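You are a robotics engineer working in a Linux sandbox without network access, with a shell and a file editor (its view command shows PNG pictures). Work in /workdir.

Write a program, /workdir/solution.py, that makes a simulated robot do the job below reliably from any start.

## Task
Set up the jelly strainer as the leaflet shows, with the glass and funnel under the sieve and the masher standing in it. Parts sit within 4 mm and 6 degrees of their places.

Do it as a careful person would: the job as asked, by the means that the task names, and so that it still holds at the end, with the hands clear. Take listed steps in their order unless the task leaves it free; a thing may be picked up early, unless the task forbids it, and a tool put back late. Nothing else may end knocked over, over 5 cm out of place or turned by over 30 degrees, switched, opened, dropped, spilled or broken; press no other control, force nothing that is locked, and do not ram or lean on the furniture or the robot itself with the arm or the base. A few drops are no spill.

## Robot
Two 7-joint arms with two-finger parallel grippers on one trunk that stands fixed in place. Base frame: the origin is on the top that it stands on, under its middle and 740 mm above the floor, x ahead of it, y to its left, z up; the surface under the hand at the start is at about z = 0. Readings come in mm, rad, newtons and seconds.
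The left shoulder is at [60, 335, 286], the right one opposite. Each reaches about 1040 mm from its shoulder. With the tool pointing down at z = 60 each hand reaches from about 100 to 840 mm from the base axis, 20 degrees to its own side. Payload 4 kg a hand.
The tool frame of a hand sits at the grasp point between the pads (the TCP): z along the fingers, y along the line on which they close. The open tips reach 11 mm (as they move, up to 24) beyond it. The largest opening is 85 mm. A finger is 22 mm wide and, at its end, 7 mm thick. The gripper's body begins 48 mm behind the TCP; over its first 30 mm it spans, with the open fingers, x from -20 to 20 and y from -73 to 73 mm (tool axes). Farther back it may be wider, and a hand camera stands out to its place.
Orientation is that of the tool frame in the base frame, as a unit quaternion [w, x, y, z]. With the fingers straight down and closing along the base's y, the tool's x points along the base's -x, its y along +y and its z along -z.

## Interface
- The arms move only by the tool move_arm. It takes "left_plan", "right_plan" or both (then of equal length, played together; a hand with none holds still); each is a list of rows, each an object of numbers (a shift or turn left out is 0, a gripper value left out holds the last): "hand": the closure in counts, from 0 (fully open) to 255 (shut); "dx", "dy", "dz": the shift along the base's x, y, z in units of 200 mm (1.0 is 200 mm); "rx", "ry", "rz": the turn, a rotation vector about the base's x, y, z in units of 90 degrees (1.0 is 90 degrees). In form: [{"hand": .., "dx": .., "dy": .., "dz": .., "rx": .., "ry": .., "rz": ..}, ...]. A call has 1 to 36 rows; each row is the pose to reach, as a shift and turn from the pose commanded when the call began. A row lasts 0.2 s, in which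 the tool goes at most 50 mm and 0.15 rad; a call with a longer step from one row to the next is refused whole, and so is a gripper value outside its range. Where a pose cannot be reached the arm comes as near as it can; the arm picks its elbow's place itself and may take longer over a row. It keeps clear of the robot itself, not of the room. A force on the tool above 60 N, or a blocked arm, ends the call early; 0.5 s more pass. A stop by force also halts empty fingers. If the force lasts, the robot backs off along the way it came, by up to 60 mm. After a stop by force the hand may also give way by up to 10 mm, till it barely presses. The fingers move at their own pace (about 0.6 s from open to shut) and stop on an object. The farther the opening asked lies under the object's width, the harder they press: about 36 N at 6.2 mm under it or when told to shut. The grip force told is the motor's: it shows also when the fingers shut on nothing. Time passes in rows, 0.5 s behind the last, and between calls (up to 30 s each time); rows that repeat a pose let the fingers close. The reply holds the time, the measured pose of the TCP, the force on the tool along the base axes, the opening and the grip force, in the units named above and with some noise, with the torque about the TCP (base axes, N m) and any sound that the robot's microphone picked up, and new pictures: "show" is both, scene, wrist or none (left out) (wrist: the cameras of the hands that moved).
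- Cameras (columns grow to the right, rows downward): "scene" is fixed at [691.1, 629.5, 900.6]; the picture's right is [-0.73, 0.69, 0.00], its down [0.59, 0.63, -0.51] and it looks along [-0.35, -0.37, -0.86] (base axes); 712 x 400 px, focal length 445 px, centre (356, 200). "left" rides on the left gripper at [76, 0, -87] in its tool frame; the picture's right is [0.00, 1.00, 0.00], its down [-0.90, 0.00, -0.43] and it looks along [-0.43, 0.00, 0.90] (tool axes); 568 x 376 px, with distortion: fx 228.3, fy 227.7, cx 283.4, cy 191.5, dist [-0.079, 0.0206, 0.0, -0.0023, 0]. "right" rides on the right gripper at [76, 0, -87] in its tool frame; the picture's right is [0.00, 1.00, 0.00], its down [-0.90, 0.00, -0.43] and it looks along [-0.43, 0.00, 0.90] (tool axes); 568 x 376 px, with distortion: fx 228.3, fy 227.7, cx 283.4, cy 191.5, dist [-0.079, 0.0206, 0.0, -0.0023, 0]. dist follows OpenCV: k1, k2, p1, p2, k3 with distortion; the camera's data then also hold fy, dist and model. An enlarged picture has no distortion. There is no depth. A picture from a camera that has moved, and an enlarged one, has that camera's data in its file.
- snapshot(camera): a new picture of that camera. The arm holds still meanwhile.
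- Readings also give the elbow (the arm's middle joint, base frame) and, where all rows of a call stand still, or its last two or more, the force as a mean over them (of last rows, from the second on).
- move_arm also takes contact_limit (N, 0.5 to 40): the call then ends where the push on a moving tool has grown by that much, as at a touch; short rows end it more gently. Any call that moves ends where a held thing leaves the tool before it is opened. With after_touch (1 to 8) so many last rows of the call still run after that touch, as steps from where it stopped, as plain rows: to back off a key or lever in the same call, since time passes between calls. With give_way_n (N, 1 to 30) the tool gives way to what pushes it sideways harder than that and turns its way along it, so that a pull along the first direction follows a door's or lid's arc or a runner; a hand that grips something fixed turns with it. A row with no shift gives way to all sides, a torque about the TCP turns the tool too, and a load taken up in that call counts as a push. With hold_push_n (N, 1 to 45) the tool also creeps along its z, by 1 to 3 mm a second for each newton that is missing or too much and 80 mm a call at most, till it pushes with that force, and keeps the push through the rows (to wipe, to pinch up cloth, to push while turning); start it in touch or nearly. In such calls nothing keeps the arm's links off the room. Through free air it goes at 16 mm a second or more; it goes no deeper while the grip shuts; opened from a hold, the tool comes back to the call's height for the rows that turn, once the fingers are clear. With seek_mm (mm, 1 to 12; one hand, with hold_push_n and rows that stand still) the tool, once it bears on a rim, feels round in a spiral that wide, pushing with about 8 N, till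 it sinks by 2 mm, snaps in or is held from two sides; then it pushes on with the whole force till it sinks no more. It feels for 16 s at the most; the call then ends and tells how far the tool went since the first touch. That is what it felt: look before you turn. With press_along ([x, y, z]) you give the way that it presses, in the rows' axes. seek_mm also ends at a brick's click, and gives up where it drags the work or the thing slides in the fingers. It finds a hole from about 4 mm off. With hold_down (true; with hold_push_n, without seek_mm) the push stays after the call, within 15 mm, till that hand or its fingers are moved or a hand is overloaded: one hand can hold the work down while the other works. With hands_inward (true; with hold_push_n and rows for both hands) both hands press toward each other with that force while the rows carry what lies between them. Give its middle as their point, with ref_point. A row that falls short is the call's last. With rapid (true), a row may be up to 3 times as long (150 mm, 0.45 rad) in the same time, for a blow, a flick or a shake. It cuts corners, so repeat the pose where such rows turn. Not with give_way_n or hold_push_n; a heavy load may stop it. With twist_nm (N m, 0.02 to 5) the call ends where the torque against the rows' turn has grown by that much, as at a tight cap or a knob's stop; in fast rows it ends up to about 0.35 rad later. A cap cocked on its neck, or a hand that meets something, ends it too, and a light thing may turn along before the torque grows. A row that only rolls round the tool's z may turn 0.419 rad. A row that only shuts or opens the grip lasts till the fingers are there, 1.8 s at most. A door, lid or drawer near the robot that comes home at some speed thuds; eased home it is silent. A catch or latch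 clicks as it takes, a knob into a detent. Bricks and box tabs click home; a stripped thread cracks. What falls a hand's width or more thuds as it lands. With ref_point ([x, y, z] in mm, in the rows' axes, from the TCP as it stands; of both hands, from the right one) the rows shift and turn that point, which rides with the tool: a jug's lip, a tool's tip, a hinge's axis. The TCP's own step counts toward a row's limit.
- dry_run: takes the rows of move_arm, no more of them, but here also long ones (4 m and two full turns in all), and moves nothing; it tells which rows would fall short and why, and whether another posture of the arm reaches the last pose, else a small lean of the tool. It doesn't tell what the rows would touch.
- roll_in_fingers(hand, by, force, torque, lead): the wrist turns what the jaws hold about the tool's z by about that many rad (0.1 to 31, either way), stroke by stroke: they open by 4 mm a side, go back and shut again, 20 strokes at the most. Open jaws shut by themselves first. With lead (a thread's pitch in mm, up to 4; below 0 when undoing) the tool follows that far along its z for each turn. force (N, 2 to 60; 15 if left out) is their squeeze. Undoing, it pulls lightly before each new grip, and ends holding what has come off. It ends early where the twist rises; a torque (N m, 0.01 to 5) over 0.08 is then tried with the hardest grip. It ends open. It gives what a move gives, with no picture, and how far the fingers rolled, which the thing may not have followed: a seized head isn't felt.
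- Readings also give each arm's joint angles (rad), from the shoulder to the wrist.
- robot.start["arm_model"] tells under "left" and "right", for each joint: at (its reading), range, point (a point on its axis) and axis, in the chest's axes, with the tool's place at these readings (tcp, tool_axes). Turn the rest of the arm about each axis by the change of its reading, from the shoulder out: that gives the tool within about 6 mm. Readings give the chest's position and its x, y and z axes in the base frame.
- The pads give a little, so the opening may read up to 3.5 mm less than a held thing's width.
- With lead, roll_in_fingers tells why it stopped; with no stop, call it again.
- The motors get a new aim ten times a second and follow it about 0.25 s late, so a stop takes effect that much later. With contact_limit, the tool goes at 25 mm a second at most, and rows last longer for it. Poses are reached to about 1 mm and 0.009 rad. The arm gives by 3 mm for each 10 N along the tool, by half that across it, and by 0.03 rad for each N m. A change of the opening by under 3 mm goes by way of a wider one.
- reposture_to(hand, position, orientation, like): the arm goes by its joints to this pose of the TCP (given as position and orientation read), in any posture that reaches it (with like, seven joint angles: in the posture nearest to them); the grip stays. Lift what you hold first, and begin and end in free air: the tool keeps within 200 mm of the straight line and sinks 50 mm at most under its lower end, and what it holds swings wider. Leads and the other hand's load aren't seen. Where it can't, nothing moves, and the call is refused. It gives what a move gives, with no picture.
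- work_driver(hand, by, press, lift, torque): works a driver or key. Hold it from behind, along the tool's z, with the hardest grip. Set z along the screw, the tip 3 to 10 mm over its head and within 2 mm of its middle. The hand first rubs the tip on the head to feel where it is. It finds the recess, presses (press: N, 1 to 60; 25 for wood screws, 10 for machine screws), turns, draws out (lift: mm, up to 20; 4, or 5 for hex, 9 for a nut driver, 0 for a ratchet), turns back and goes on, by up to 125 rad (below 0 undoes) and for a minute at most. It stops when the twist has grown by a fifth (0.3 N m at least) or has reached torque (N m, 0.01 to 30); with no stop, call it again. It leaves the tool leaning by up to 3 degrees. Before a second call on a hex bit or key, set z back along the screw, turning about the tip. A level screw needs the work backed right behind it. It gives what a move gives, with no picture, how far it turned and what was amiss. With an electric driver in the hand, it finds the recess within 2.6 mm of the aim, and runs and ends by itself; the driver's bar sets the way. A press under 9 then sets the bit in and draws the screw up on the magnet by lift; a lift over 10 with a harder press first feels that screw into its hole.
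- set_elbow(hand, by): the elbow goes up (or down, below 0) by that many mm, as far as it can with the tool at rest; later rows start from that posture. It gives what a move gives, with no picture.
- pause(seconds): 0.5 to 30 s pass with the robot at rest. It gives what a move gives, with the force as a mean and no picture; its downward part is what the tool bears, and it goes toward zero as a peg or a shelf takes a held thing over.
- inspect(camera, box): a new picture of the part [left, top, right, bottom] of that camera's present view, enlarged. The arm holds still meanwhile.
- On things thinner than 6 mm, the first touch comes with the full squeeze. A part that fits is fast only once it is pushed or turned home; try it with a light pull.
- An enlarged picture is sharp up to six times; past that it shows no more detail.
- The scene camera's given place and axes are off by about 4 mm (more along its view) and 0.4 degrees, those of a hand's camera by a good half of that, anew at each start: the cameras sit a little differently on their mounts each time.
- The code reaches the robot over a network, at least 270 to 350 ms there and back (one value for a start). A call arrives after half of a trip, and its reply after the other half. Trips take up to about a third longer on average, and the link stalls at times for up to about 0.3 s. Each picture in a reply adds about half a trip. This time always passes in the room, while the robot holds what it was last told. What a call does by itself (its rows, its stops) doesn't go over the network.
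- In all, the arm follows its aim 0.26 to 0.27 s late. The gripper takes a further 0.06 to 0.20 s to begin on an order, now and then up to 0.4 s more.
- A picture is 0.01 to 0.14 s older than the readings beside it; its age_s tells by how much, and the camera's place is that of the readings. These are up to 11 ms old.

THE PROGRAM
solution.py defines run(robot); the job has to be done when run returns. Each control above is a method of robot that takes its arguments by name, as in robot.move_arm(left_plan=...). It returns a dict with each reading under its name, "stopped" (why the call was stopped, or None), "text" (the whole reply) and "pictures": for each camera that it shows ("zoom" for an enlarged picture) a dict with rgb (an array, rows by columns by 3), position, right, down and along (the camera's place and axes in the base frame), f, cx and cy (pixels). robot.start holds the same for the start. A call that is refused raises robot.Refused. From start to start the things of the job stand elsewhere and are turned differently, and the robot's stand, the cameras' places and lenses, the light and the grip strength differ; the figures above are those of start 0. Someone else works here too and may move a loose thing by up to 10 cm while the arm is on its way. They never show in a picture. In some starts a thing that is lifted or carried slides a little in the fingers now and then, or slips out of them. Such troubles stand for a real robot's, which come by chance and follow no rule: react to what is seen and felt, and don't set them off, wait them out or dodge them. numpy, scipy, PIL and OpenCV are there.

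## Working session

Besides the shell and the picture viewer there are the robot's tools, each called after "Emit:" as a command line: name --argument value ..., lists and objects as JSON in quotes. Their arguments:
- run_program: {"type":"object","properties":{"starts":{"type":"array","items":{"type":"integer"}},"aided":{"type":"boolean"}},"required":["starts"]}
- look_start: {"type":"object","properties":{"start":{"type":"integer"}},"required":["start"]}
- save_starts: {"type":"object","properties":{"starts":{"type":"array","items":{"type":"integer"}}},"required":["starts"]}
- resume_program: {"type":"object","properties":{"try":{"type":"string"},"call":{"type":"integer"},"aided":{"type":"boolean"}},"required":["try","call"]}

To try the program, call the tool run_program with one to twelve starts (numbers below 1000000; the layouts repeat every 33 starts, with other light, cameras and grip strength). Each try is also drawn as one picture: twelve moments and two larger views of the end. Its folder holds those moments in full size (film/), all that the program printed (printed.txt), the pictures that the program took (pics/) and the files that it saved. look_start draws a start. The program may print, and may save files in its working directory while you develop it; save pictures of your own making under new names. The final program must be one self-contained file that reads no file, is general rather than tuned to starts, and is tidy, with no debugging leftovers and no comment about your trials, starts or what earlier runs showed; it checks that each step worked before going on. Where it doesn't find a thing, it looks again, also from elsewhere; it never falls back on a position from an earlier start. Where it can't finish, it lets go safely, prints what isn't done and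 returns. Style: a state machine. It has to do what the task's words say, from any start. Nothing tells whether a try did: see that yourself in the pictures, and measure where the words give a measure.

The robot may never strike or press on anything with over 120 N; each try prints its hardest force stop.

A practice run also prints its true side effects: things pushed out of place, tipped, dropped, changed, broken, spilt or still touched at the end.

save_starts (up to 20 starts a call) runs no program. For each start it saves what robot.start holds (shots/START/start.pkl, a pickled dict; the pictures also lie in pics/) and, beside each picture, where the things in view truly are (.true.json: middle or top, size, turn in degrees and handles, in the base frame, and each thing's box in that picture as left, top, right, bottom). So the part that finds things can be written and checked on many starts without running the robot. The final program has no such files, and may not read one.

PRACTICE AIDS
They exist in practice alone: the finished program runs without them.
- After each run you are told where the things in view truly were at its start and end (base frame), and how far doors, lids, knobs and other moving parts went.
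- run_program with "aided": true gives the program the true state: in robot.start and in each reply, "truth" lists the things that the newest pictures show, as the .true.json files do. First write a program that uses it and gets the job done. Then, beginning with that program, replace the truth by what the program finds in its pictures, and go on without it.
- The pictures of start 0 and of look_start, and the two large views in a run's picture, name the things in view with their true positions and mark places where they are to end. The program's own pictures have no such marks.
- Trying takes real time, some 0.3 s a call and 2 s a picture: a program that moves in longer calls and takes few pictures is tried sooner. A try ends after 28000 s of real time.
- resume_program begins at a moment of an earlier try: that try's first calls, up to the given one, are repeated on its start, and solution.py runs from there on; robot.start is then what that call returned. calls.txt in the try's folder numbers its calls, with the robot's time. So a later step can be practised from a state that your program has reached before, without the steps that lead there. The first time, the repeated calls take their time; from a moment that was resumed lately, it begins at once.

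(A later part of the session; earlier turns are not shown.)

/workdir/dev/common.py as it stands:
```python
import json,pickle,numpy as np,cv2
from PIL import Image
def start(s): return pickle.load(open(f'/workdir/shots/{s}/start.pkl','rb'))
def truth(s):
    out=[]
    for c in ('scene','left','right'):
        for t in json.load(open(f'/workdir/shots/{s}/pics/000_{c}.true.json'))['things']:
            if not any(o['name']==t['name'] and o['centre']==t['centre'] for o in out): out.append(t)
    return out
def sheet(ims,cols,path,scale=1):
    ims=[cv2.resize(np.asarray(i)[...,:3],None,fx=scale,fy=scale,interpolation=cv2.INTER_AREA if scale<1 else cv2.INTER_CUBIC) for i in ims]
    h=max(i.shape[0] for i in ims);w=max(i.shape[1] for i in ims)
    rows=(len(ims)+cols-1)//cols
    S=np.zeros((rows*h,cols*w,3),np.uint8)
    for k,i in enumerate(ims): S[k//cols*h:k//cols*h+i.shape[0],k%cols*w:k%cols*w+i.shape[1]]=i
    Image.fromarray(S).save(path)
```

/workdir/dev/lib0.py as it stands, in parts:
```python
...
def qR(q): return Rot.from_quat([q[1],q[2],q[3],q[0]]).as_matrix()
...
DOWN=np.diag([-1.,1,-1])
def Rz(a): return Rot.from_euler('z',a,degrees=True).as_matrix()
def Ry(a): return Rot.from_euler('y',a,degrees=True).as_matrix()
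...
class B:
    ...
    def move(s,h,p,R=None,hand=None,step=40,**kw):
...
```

Emit:
run_program --starts '[10]' --aided true

```text
start 10: the program ran to its end; ended at 8 s after 10 calls; force stops 0; side effects: none; picture: runs/003_start10/film.png
truly, at the start (base frame, mm): strainer foot middle [251.0, 190.0, 24.0], turned 98.0 degrees; strainer leg middle [444.0, 402.0, 107.0], turned -103.0 degrees; strainer leg middle [432.0, 353.0, 107.0], turned -103.0 degrees; strainer leg middle [421.0, 305.0, 107.0], turned -103.0 degrees; jelly glass middle [202.0, 339.0, 39.0], turned 168.0 degrees; jam funnel middle [126.0, 466.0, 23.0], turned -4.0 degrees; sieve hoop middle [202.0, -87.0, 8.0], turned 151.0 degrees; cone sieve middle [528.0, 9.0, 42.0], turned -77.0 degrees; wooden masher middle [416.0, 77.0, 61.0], turned 105.0 degrees; leg block middle [432.0, 353.0, 19.0], turned -103.0 degrees; leaflet middle [626.0, 309.0, 133.0], turned -86.0 degrees; stewing pan middle [580.0, 705.0, 46.0], turned 75.0 degrees; windfall quince middle [603.0, -226.0, 42.0], turned -90.0 degrees
truly, at the end (base frame, mm): strainer foot middle [251.0, 190.0, 24.0], turned 98.0 degrees; strainer leg middle [444.0, 402.0, 107.0], turned -103.0 degrees; strainer leg middle [432.0, 353.0, 107.0], turned -103.0 degrees; strainer leg middle [421.0, 305.0, 107.0], turned -103.0 degrees; jelly glass middle [202.0, 339.0, 39.0], turned 168.0 degrees; jam funnel middle [126.0, 466.0, 23.0], turned -4.0 degrees; sieve hoop middle [202.0, -87.0, 8.0], turned 151.0 degrees; cone sieve middle [528.0, 9.0, 42.0], turned -77.0 degrees; wooden masher middle [416.0, 77.0, 61.0], turned 105.0 degrees; leg block middle [432.0, 353.0, 19.0], turned -103.0 degrees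; leaflet middle [626.0, 309.0, 133.0], turned -86.0 degrees; windfall quince middle [603.0, -226.0, 42.0], turned -90.0 degrees
f': 407.3, 'cx': 288.7, 'cy': 248.7, 'age_s': 0.101} (377, 568, 3)
0.92 times; it has an f, cx and cy of its own {'position': array([226.8, 385.9, 321.9]), 'right': array([4.2e-03, 1.0e+00, 1.0e-04]), 'down': array([ 0.234 , -0.001 ,  0.9722]), 'along': array([ 0.9722, -0.004 , -0.234 ]), 'f': 211.0, 'cx': 280.4, 'cy': 191.5, 'age_s': 0.084} (377, 568, 3)
{'stopped': None, 'text': 'left hand would fall short: row 2 (row 2: joint 1, 4 at its end (1 is at the shoulder); short by 346.0 mm and 0.0 rad; no clear posture reaches the last pose from here)', 'left hand would fall short': 'row 2 (row 2: joint 1, 4 at its end (1 is at the shoulder); short by 346.0 mm and 0.0 rad; no clear posture reaches the last pose from here)', 'truth': [{'name': 'strainer foot', 'centre': [251.0, 190.0, 24.0], 'size': [172.0, 172.0, 47.0], 'yaw': 98.0, 'tilt': 0, 'foot_top_z': [0.0, 47.0]}, {'name': 'strainer leg', 'centre': [444.0, 402.0, 107.0], 'size': [12.0, 12.0, 197.0], 'yaw': -103.0, 'tilt': 0, 'foot_top_z': [8.0, 205.0]}, {'name': 'strainer leg', 'centre': [432.0, 353.0, 107.0], 'size': [12.0, 12.0, 197.0], 'yaw': -103.0, 'tilt': 0, 'foot_top_z': [8.0, 205.0]}, {'name': 'strainer leg', 'centre': [421.0, 305.0, 107.0], 'size': [12.0, 12.0, 197.0], 'yaw': -103.0, 'tilt': 0, 'foot_top_z': [8.0, 205.0]}, {'name': 'jelly glass', 'centre': [202.0, 339.0, 39.0], 'size': [56.0, 56.0, 78.0], 'yaw': 168.0, 'tilt': 0, 'foot_top_z': [0.0, 78.0]}, {'name': 'jam funnel', 'centre': [126.0, 466.0, 23.0], 'size': [80.0, 80.0, 46.0], 'yaw': -4.0, 'tilt': 0, 'foot_top_z': [0.0, 46.0]}, {'name': 'sieve hoop', 'centre': [202.0, -87.0, 8.0], 'size': [142.0, 136.0, 16.0], 'yaw': 151.0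, 'tilt': 0, 'foot_top_z': [0.0, 16.0]}, {'name': 'cone sieve', 'centre': [528.0, 9.0, 42.0], 'size': [110.0, 107.0, 84.0], 'yaw': -77.0, 'tilt': 0, 'foot_top_z': [0.0, 84.0]}, {'name': 'wooden masher', 'centre': [416.0, 77.0, 61.0], 'size': [48.0, 48.0, 122.0], 'yaw': 105.0, 'tilt': 0, 'foot_top_z': [0.0, 122.0]}, {'name': 'leg block', 'centre': [432.0, 353.0, 19.0], 'size': [160.0, 70.0, 38.0], 'yaw': -103.0, 'tilt': 0, 'foot_top_z': [0.0, 38.0]}, {'name': 'leaflet', 'centre': [626.0, 309.0, 133.0], 'size': [420.0, 193.0, 265.0], 'yaw': -86.0, 'tilt': 0, 'foot_top_z': [0.0, 265.0]}, {'name': 'windfall quince', 'centre': [603.0, -226.0, 42.0], 'size': [85.0, 83.0, 85.0], 'yaw': -90.0, 'tilt': 8, 'foot_top_z': [-8.0, 92.0]}], 'pictures': {}}
/workdir/runs/003_start10 ['.link', 'solution.py', 'printed.txt', 'pics']
```

```bash
cd /workdir/runs/003_start10; ls -R . | head -60; cut -c1-400 printed.txt | head -40; cat calls.txt | cut -c1-200
```

```text
.:
calls.txt
film
film.png
pics
printed.txt
solution.py

./film:
00_0s.png
01_0s.png
02_0s.png
03_6s.png
04_6s.png
05_6s.png
06_6s.png
07_6s.png
08_6s.png
09_8s.png
10_8s.png
11_8s.png

./pics:
000_left.json
000_left.png
000_right.json
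000_right.png
000_scene.json
000_scene.png
001_zoom.json
001_zoom.png
002_zoom.json
002_zoom.png
003_zoom.json
003_zoom.png
004_zoom.json
004_zoom.png
005_zoom.json
005_zoom.png
006_zoom.json
006_zoom.png
007_left.json
007_left.png
007_scene.json
007_scene.png
008_zoom.json
008_zoom.png
009_zoom.json
009_zoom.png
2.22 times; it has an f, cx and cy of its own {'position': array([-170. ,  889.4,  379.1]), 'right': array([-0.8208, -0.5713,  0.    ]), 'down': array([-0.1763,  0.2533, -0.9512]), 'along': array([ 0.5434, -0.7807, -0.3087]), 'f': 1088.3, 'cx': 758.2, 'cy': 222.2, 'age_s': 0.12} (400, 712, 3)
left to [330. 330. 330.] at [341.5, 386.0, 327.3] None [-0.002, -0.649, 0.323, 2.531, -0.211, 0.389, -2.628]
time: 6.1
left_position: [341.5, 386.0, 327.3]
left_orientation: [0.431, 0.002, 0.902, -0.001]
left_contact_force: [-0.3, 0.6, -0.1]
left_ft_torque: [-0.02, -0.01, -0.01]
left_gripper_width: 85.5
left_grip_force: 0.1
left_joint angles: [-0.002, -0.649, 0.323, 2.531, -0.211, 0.389, -2.628]
left_elbow: [-196.6, 335.9, 621.0]
left hand out of reach, approached as far as the arm can: row 7 (row 7: joint 4 at its end (1 is at the shoulder); short by 4.0 mm and 0.017 rad)
right_position: [370.2, 65.8, 241.2]
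right_orientation: [0.0, 0.0, 1.0, 0.0]
right_contact_force: [0.3, -0.4, 0.1]
right_ft_torque: [-0.03, -0.01, -0.02]
right_gripper_width: 85.3
right_grip_force: 0.0
right_joint angles: [0.897, 0.511, -0.01, 1.391, 0.005, 1.239, 2.234]
right_elbow: [190.7, -174.6, 652.4]
left joints allow a turn about the tool's z of: [6.283, -1.571]
chest position: [0.1, -0.1, 285.7]
chest axes: [[1.0, 0.0, 0.0], [0.0, 1.0, 0.0], [0.0, 0.0, 1.0]]
1.78 times; it has an f, cx and cy of its own {'position': array([226.8, 385.8, 321.9]), 'right': array([4.4e-03, 1.0e+00, 1.0e-04]), 'down': array([ 0.2338, -0.0011,  0.9722]), 'along': array([ 0.9722, -0.0042, -0.2338]), 'f': 407.3, 'cx': 288.7, 'cy': 248.7, 'age_s': 0.101} (377, 568, 3)
0.92 times; it has an f, cx and cy of its own {'position': array([226.8, 385.9, 321.9]), 'right': array([4.2e-03, 1.0e+00, 1.0e-04]), 'down': array([ 0.234 , -0.001 ,  0.9722]), 'along': array([ 0.9722, -0.004 , -0.234 ]), 'f': 211.0, 'cx': 280.4, 'cy': 191.5, 'age_s': 0.084} (377, 568, 3)
{'stopped': None, 'text': 'left hand would fall short: row 2 (row 2: joint 1, 4 at its end (1 is at the shoulder); short by 346.0 mm and 0.0 rad; no clear posture reaches the last pose from here)', 'left hand would fall short': 'row 2 (row 2: joint 1, 4 at its end (1 is at the shoulder); short by 346.0 mm and 0.0 rad; no clear posture reaches the last pose from here)', 'truth': [{'name': 'strainer
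/workdir/runs/003_start10 ['.link', 'solution.py', 'printed.txt', 'pics']
1 0.3 s inspect
2 0.8 s inspect
3 1.6 s inspect
4 2.3 s inspect
5 2.9 s inspect
6 3.5 s inspect
7 6.1 s move_arm
8 6.8 s inspect
9 7.6 s inspect
10 8.2 s dry_run
```

```bash
cd /workdir/dev; python3 -c "
from common import *
d='../runs/003_start10/pics/'
sheet([Image.open(d+f'00{i}_zoom.png') for i in (1,2,3,4,5,6)],2,'../v/a.png',1.2)
sheet([Image.open(d+f) for f in ('007_left.png','008_zoom.png')],2,'../v/b.png',1.5)
"
```

```text
(no output)
```

View /workdir/v/a.png

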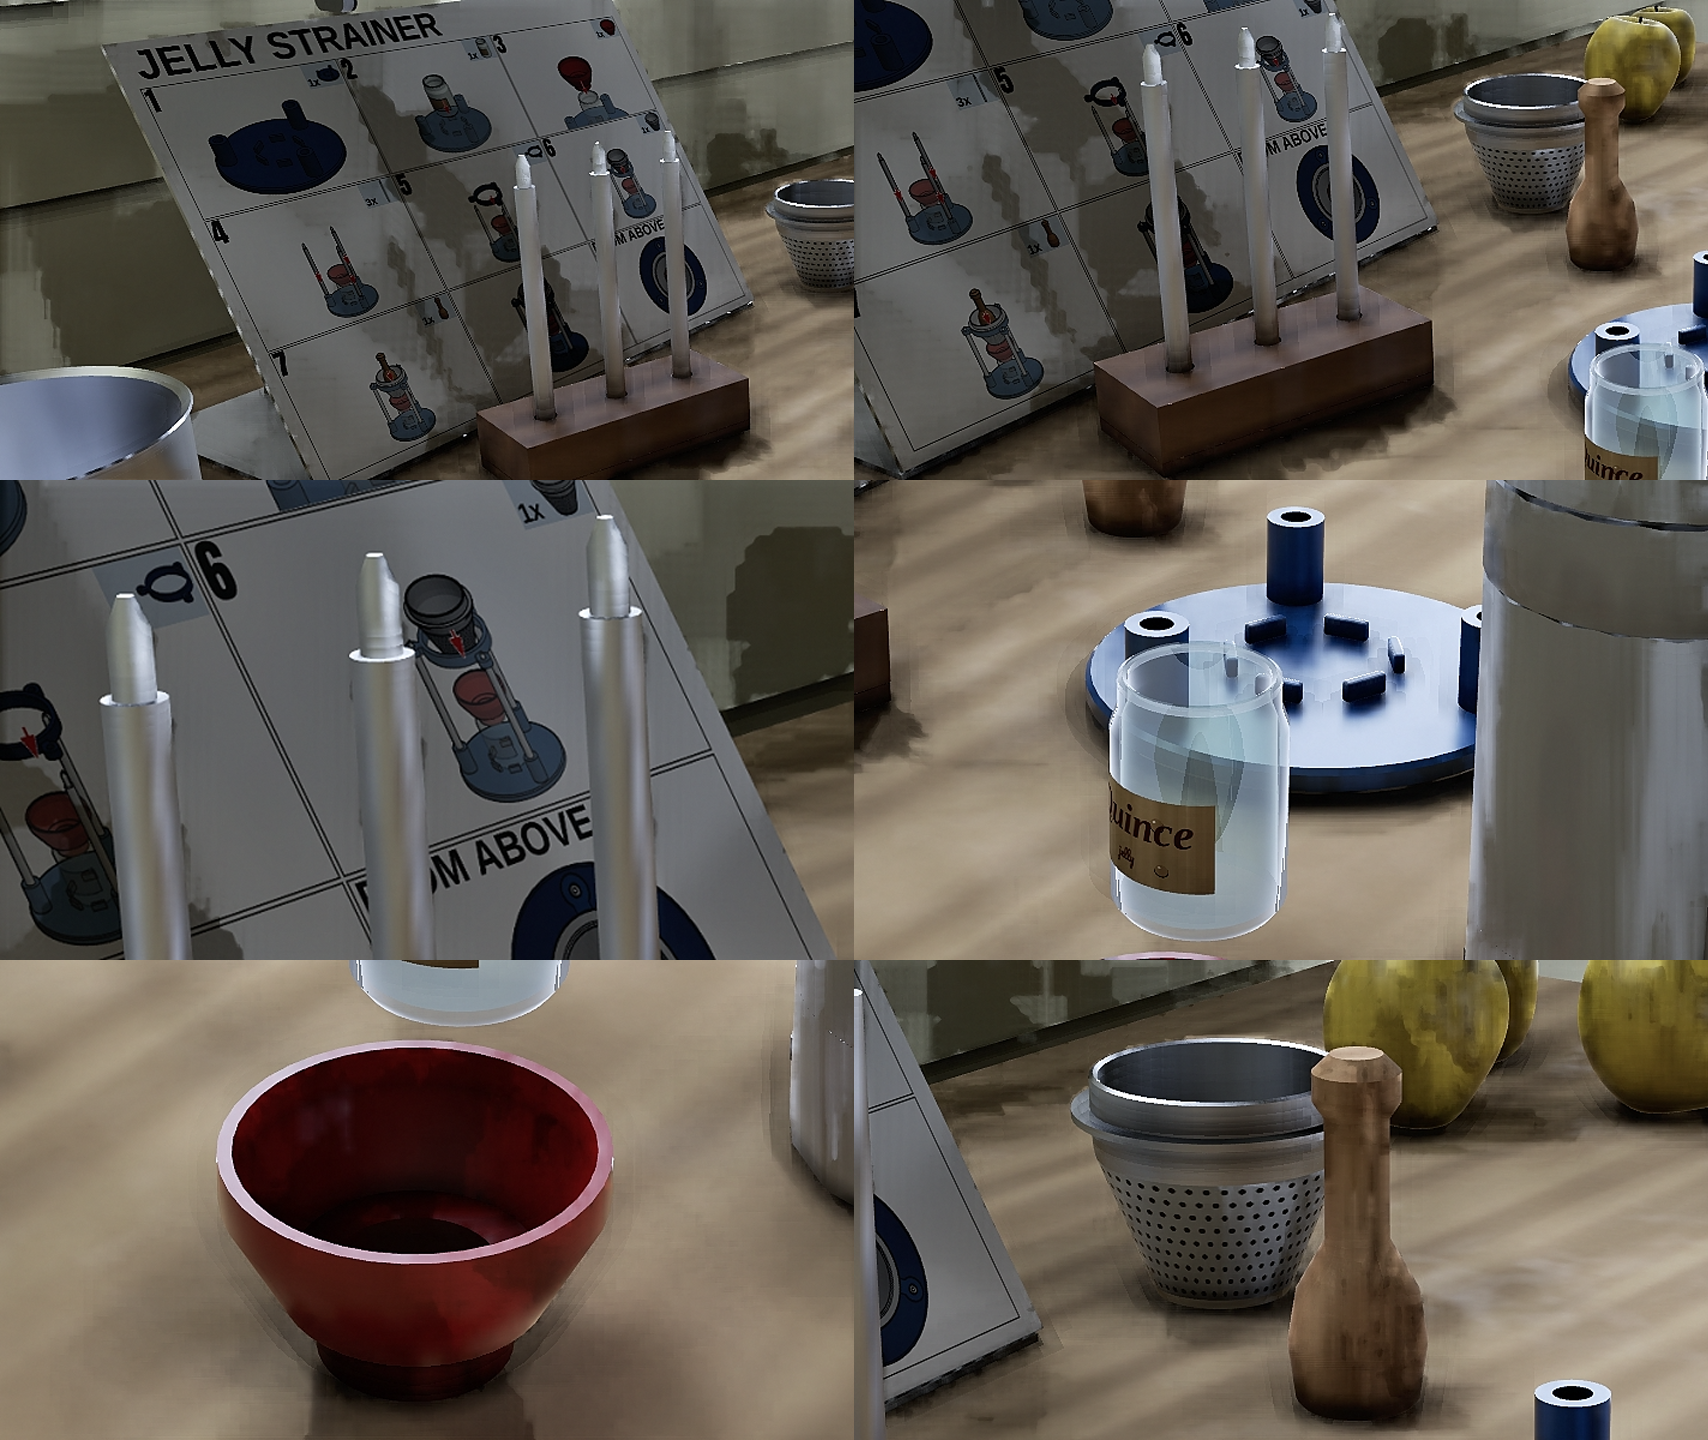

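View /workdir/v/b.png

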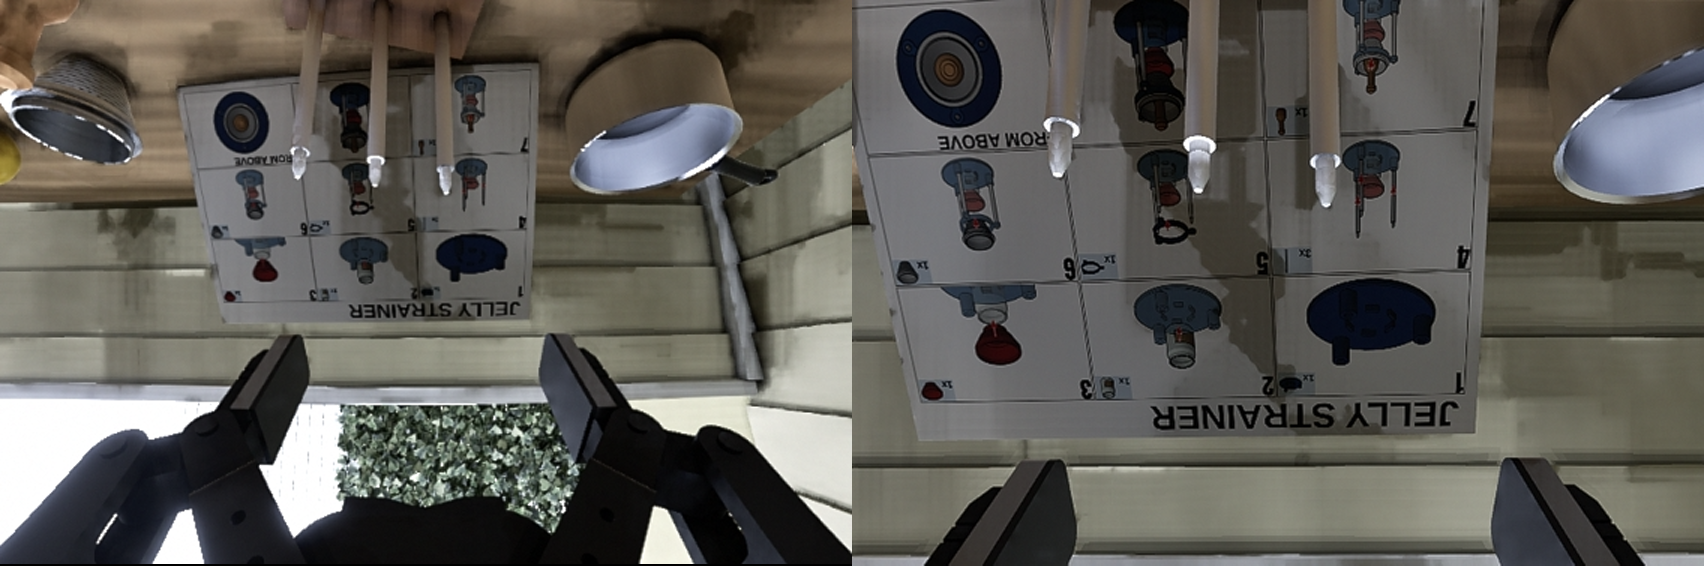

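```bash
cd /workdir; cat >> dev/lib0.py <<'E'
def project(pic,P):
    P=np.atleast_2d(P)-pic['position']
    z=P@pic['along'];x=P@pic['right']/z;y=P@pic['down']/z
    if 'dist' in pic:
        k1,k2,p1,p2,k3=pic['dist'];r2=x*x+y*y;k=1+k1*r2+k2*r2**2+k3*r2**3
        x,y=x*k+2*p1*x*y+p2*(r2+2*x*x),y*k+p1*(r2+2*y*y)+2*p2*x*y
    return np.stack([pic['cx']+pic['f']*x,pic['cy']+pic.get('fy',pic['f'])*y],-1)
def campose(b,h):
    p0=b.r.start['pictures'][h]
    if h=='scene': return p0
    R0=qR(b.r.start[h+'_orientation']);t0=np.array(b.r.start[h+'_position'])
    R=qR(b.last[h+'_orientation']);t=np.array(b.last[h+'_position'])
    D=R@R0.T
    p=dict(p0);p['position']=t+D@(p0['position']-t0)
    for k in('right','down','along'):p[k]=D@p0[k]
    return p
def zoom(b,h,P,rad):
    c=campose(b,h);P=np.array(P,float)
    uv=project(c,np.array([P+rad*c['right']*i+rad*c['down']*j for i,j in((1,0),(-1,0),(0,1),(0,-1))]))
    H,W=c['rgb'].shape[:2]
    box=[max(0,uv[:,0].min()),max(0,uv[:,1].min()),min(W,uv[:,0].max()),min(H,uv[:,1].max())]
    try:
        r=b.r.inspect(camera=h,box=[int(x) for x in box]);print('zoom',h,[int(x) for x in box],r['text'])
    except b.r.Refused as e: print('refused',box,e)
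def T(r,name): return [np.array(t['centre']) for t in r['truth'] if name in t['name']]
E
cat dev/lib0.py > solution.py; cat >> solution.py <<'E'
def run(robot):
    b=B(robot)
    foot=np.array([241,59,0.]);hoop=np.array([185,-136,0.]);sieve=np.array([271,-305,0.]);masher=np.array([407,-85,0.])
    glass=np.array([312,198,0.]);funnel=np.array([230,332,0.]);block=np.array([410,244,0.])
    up=np.array([0,0,1.])
    b.move('left',[400,500,370])
    b.move('right',[440,0,330],Ry(-20)@DOWN,show='wrist')
    zoom(b,'right',[620,39,133],200)
    b.move('right',[380,0,330],Rz(-90)@DOWN)
    b.move('right',[380,0,330],Rz(-179)@DOWN)
    b.move('right',[480,0,280],Ry(-65)@Rz(-179)@DOWN,show='both')
    for y in(140,-60):
        for z in (80,190):
            zoom(b,'right',[560+z*.5,y,z],85)
    b.move('right',[380,0,330],Rz(-179)@DOWN)
    for yaw,z in((-179,200),(-90,130),(0,200),(60,130)):
        b.move('right',foot+up*z,Rz(yaw)@DOWN,show='wrist')
        zoom(b,'right',foot+up*20,100)
    for P,h,rad in((hoop,16,85),(sieve,84,70),(masher,122,60)):
        b.move('right',b.p['right']*[1,1,0]+up*260)
        b.move('right',P+up*260,Rz(-90)@DOWN)
        for yaw,z in((-90,50),(-179,100)):
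            b.move('right',P+up*(h+z),Rz(yaw)@DOWN,show='wrist')
            zoom(b,'right',P+up*h*.7,rad)
    b.move('right',[400,-350,300],DOWN)
    for P,h,rad in((block,205,110),(glass,78,50),(funnel,46,55)):
        b.move('left',b.p['left']*[1,1,0]+up*300)
        b.move('left',P+up*300,Rz(90)@DOWN)
        for yaw,z in((90,50),(179,100)):
            b.move('left',P+up*(h+z),Rz(yaw if h!=78 else yaw-130)@DOWN,show='wrist')
            zoom(b,'left',P+up*h*.7,rad)
E
```

```text
(no output)
```

Emit:
run_program --starts '[7]'

```text
start 7: the program ran to its end; ended at 115 s after 56 calls; force stops 0; side effects: none; picture: runs/004_start7/film.png
truly, at the start (base frame, mm): strainer foot middle [241.0, 59.0, 24.0], turned -89.0 degrees; strainer leg middle [414.0, 294.0, 107.0], turned -95.0 degrees; strainer leg middle [409.0, 244.0, 107.0], turned -95.0 degrees; strainer leg middle [405.0, 194.0, 107.0], turned -95.0 degrees; jelly glass middle [312.0, 198.0, 39.0], turned 0.0 degrees; jam funnel middle [230.0, 332.0, 23.0], turned 51.0 degrees; sieve hoop middle [185.0, -136.0, 8.0], turned 0.0 degrees; cone sieve middle [271.0, -305.0, 42.0], turned 90.0 degrees; wooden masher middle [407.0, -85.0, 61.0], turned 115.0 degrees; leg block middle [410.0, 244.0, 19.0], turned -95.0 degrees; leaflet middle [632.0, 39.0, 133.0], turned -96.0 degrees; windfall quince middle [603.0, -376.0, 42.0], turned -90.0 degrees; windfall quince middle [521.0, -461.0, 42.0], turned 10.0 degrees
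truly, at the end (base frame, mm): strainer foot middle [241.0, 59.0, 24.0], turned -89.0 degrees; strainer leg middle [414.0, 294.0, 107.0], turned -95.0 degrees; strainer leg middle [409.0, 244.0, 107.0], turned -95.0 degrees; strainer leg middle [405.0, 194.0, 107.0], turned -95.0 degrees; jelly glass middle [312.0, 198.0, 39.0], turned 0.0 degrees; jam funnel middle [230.0, 332.0, 23.0], turned 51.0 degrees; sieve hoop middle [185.0, -136.0, 8.0], turned 0.0 degrees; cone sieve middle [271.0, -305.0, 42.0], turned 90.0 degrees; wooden masher middle [407.0, -85.0, 61.0], turned 115.0 degrees; leg block middle [410.0, 244.0, 19.0], turned -95.0 degrees; windfall quince middle [521.0, -461.0, 42.0], turned 10.0 degrees; windfall quince middle [603.0, -376.0, 42.0], turned -90.0 degrees; windfall quince middle [645.0, -478.0, 37.0], turned -40.0 degrees; stewing pan middle [580.0, 555.0, 46.0], turned 75.0 degrees
 352, 239] 2.62 times; it has an f, cx and cy of its own
right to [ 271. -305.  260.] at [271.1, -304.9, 261.2] None [-0.312, -0.185, -0.342, 2.166, -0.068, 1.147, 0.019]
right to [407. -85. 260.] at [408.5, -84.4, 259.7] None [0.124, 0.408, -0.696, 1.606, 0.274, 1.225, 0.7]
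right to [407. -85. 172.] at [406.2, -84.0, 170.1] None [0.161, 0.52, -0.663, 1.773, 0.377, 0.981, 0.599]
zoom right [211, 113, 355, 257] 2.57 times; it has an f, cx and cy of its own
right to [407. -85. 222.] at [406.8, -84.7, 221.8] None [0.398, 0.375, -0.291, 1.7, 0.115, 1.08, -0.707]
zoom right [225, 106, 341, 222] 3.19 times; it has an f, cx and cy of its own
right to [ 400. -350.  300.] at [399.8, -350.3, 299.7] None [-0.782, 0.162, -0.826, 1.763, 0.124, 1.267, 3.07]
left to [400. 500. 300.] at [399.7, 498.8, 299.0] None [-1.351, 0.798, -1.735, 1.649, 0.785, 1.635, 2.751]
left to [410. 244. 300.] at [410.2, 243.5, 300.0] None [-0.654, 0.332, -1.178, 1.703, 0.316, 1.318, 0.984]
left to [410. 244. 255.] at [410.2, 243.9, 254.8] None [-0.606, 0.382, -1.129, 1.805, 0.368, 1.194, 0.934]
zoom left [166, 58, 399, 291] 1.55 times; it has an f, cx and cy of its own
left to [410. 244. 305.] at [410.5, 244.6, 304.8] None [-0.4, 0.209, -0.768, 1.696, 0.15, 1.297, -0.384]
zoom left [187, 63, 380, 255] 1.89 times; it has an f, cx and cy of its own
left to [410. 244. 300.] at [410.3, 244.2, 300.7] None [-0.396, 0.213, -0.768, 1.705, 0.154, 1.285, -0.386]
left to [312. 198. 300.] at [310.8, 198.0, 299.5] None [-0.559, -0.026, -1.0, 1.899, -0.017, 1.257, 1.14]
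left to [312. 198. 128.] at [311.5, 197.1, 127.8] None [-0.41, 0.557, -1.218, 2.248, 0.73, 0.833, 2.545]
zoom left [220, 127, 349, 255] 2.89 times; it has an f, cx and cy of its own
left to [312. 198. 178.] at [311.7, 197.9, 178.5] None [-0.319, 0.241, -0.935, 2.169, 0.264, 0.845, 1.508]
zoom left [231, 118, 334, 220] 3.64 times; it has an f, cx and cy of its own
left to [312. 198. 300.] at [309.7, 198.2, 300.0] None [-0.522, -0.033, -0.956, 1.902, -0.026, 1.257, 1.864]
left to [230. 332. 300.] at [228.8, 332.7, 299.8] None [-0.777, -0.386, -0.442, 2.131, -0.173, 1.361, 1.965]
left to [230. 332.  96.] at [229.5, 332.1, 140.3] None [-0.782, -0.014, -0.738, 2.534, -0.012, 0.618, 1.625]
zoom left [222, 114, 343, 234] 3.09 times; it has an f, cx and cy of its own
left to [230. 332. 146.] at [230.1, 331.8, 189.9] None [-1.079, -0.26, -0.819, 2.416, -0.234, 0.916, 0.44]
zoom left [234, 109, 333, 208] 3.74 times; it has an f, cx and cy of its own
```

```bash
cd /workdir/dev; cut -c1-160 ../runs/004_start7/printed.txt | head -34; python3 -c "
from common import *
import glob
f=sorted(glob.glob('../runs/004_start7/pics/*zoom.png'));print([x[-12:-9] for x in f])
sheet([Image.open(x) for x in f[1:5]],2,'../v/a.png',1.3)
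sheet([Image.open(x) for x in f[5:]],3,'../v/b.png',1)
"
```

```text
left to [400. 500. 370.] at [400.1, 500.2, 369.6] None [-1.335, 0.728, -1.782, 1.454, 0.73, 1.798, 2.824]
right to [440.   0. 330.] at [439.0, -1.3, 329.1] None [0.403, 0.367, -0.677, 1.482, 0.557, 1.227, 1.958]
zoom right [186, 83, 422, 319] 1.51 times; it has an f, cx and cy of its own
right to [380.   0. 330.] at [379.6, 0.2, 328.8] None [0.532, 0.396, -0.412, 1.328, 0.154, 1.454, 0.637]
right to [380.   0. 330.] at [380.0, 0.3, 329.8] None [0.728, 0.363, -0.106, 1.339, 0.037, 1.44, -0.815]
right to [480.   0. 280.] at [478.9, 0.4, 278.9] None [1.333, 0.435, 0.216, 2.096, 1.595, 0.894, -2.435]
zoom right [134, 175, 244, 286] 3.25 times; it has an f, cx and cy of its own
zoom right [112, 87, 239, 217] 2.75 times; it has an f, cx and cy of its own
zoom right [264, 177, 376, 288] 3.29 times; it has an f, cx and cy of its own
zoom right [263, 89, 393, 219] 2.80 times; it has an f, cx and cy of its own
right to [380.   0. 330.] at [379.6, 1.3, 330.4] None [0.621, 0.372, -0.272, 1.337, 0.099, 1.44, -0.873]
right to [241.  59. 200.] at [242.2, 59.5, 200.7] None [0.908, 0.417, -0.314, 1.717, 0.148, 1.03, -1.255]
zoom right [200, 73, 364, 236] 2.24 times; it has an f, cx and cy of its own
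right to [241.  59. 130.] at [241.4, 59.9, 130.5] None [0.674, 0.606, -0.679, 1.81, 0.471, 0.894, 0.005]
zoom right [175, 69, 388, 281] 1.71 times; it has an f, cx and cy of its own
right to [241.  59. 200.] at [242.2, 58.8, 200.5] None [0.417, 0.688, -1.176, 1.705, 0.675, 1.215, 1.381]
zoom right [199, 70, 364, 234] 2.23 times; it has an f, cx and cy of its own
right to [241.  59. 130.] at [241.0, 59.2, 130.1] None [0.4, 0.939, -1.316, 1.801, 0.97, 1.229, 2.18]
zoom right [174, 68, 387, 280] 1.71 times; it has an f, cx and cy of its own
right to [241.  59. 260.] at [241.2, 59.7, 259.0] None [0.354, 0.782, -1.473, 1.585, 0.777, 1.492, 2.323]
right to [ 185. -136.  260.] at [184.6, -135.9, 260.0] None [-0.339, -0.286, -1.014, 2.119, -0.264, 1.185, 1.012]
right to [ 185. -136.   66.] at [185.8, -136.1, 65.1] None [-1.546, -0.501, -2.222, 2.499, -0.915, 0.503, 1.681]
zoom right [161, 83, 399, 320] 1.52 times; it has an f, cx and cy of its own
right to [ 185. -136.  116.] at [184.0, -135.9, 115.4] None [-1.122, -0.653, -1.566, 2.423, -0.857, 0.93, 0.18]
zoom right [188, 82, 375, 268] 1.96 times; it has an f, cx and cy of its own
right to [ 185. -136.  260.] at [185.8, -136.8, 258.6] None [-0.738, -0.583, -1.042, 2.122, -0.508, 1.365, -0.091]
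right to [ 271. -305.  260.] at [270.0, -305.2, 259.5] None [-0.354, -0.182, -0.368, 2.166, -0.08, 1.148, 1.599]
right to [ 271. -305.  134.] at [270.7, -304.2, 133.5] None [-0.284, 0.113, -0.435, 2.452, 0.087, 0.588, 1.351]
zoom right [194, 102, 370, 278] 2.08 times; it has an f, cx and cy of its own
right to [ 271. -305.  184.] at [271.1, -305.2, 183.9] None [-0.25, -0.042, -0.342, 2.353, -0.021, 0.824, -0.066]
zoom right [211, 98, 352, 239] 2.62 times; it has an f, cx and cy of its own
right to [ 271. -305.  260.] at [271.1, -304.9, 261.2] None [-0.312, -0.185, -0.342, 2.166, -0.068, 1.147, 0.019]
right to [407. -85. 260.] at [408.5, -84.4, 259.7] None [0.124, 0.408, -0.696, 1.606, 0.274, 1.225, 0.7]
right to [407. -85. 172.] at [406.2, -84.0, 170.1] None [0.161, 0.52, -0.663, 1.773, 0.377, 0.981, 0.599]
['004', '009', '010', '011', '012', '016', '019', '021', '024', '029', '032', '037', '040', '045', '048', '055', '057', '063', '065', '070', '073']
```

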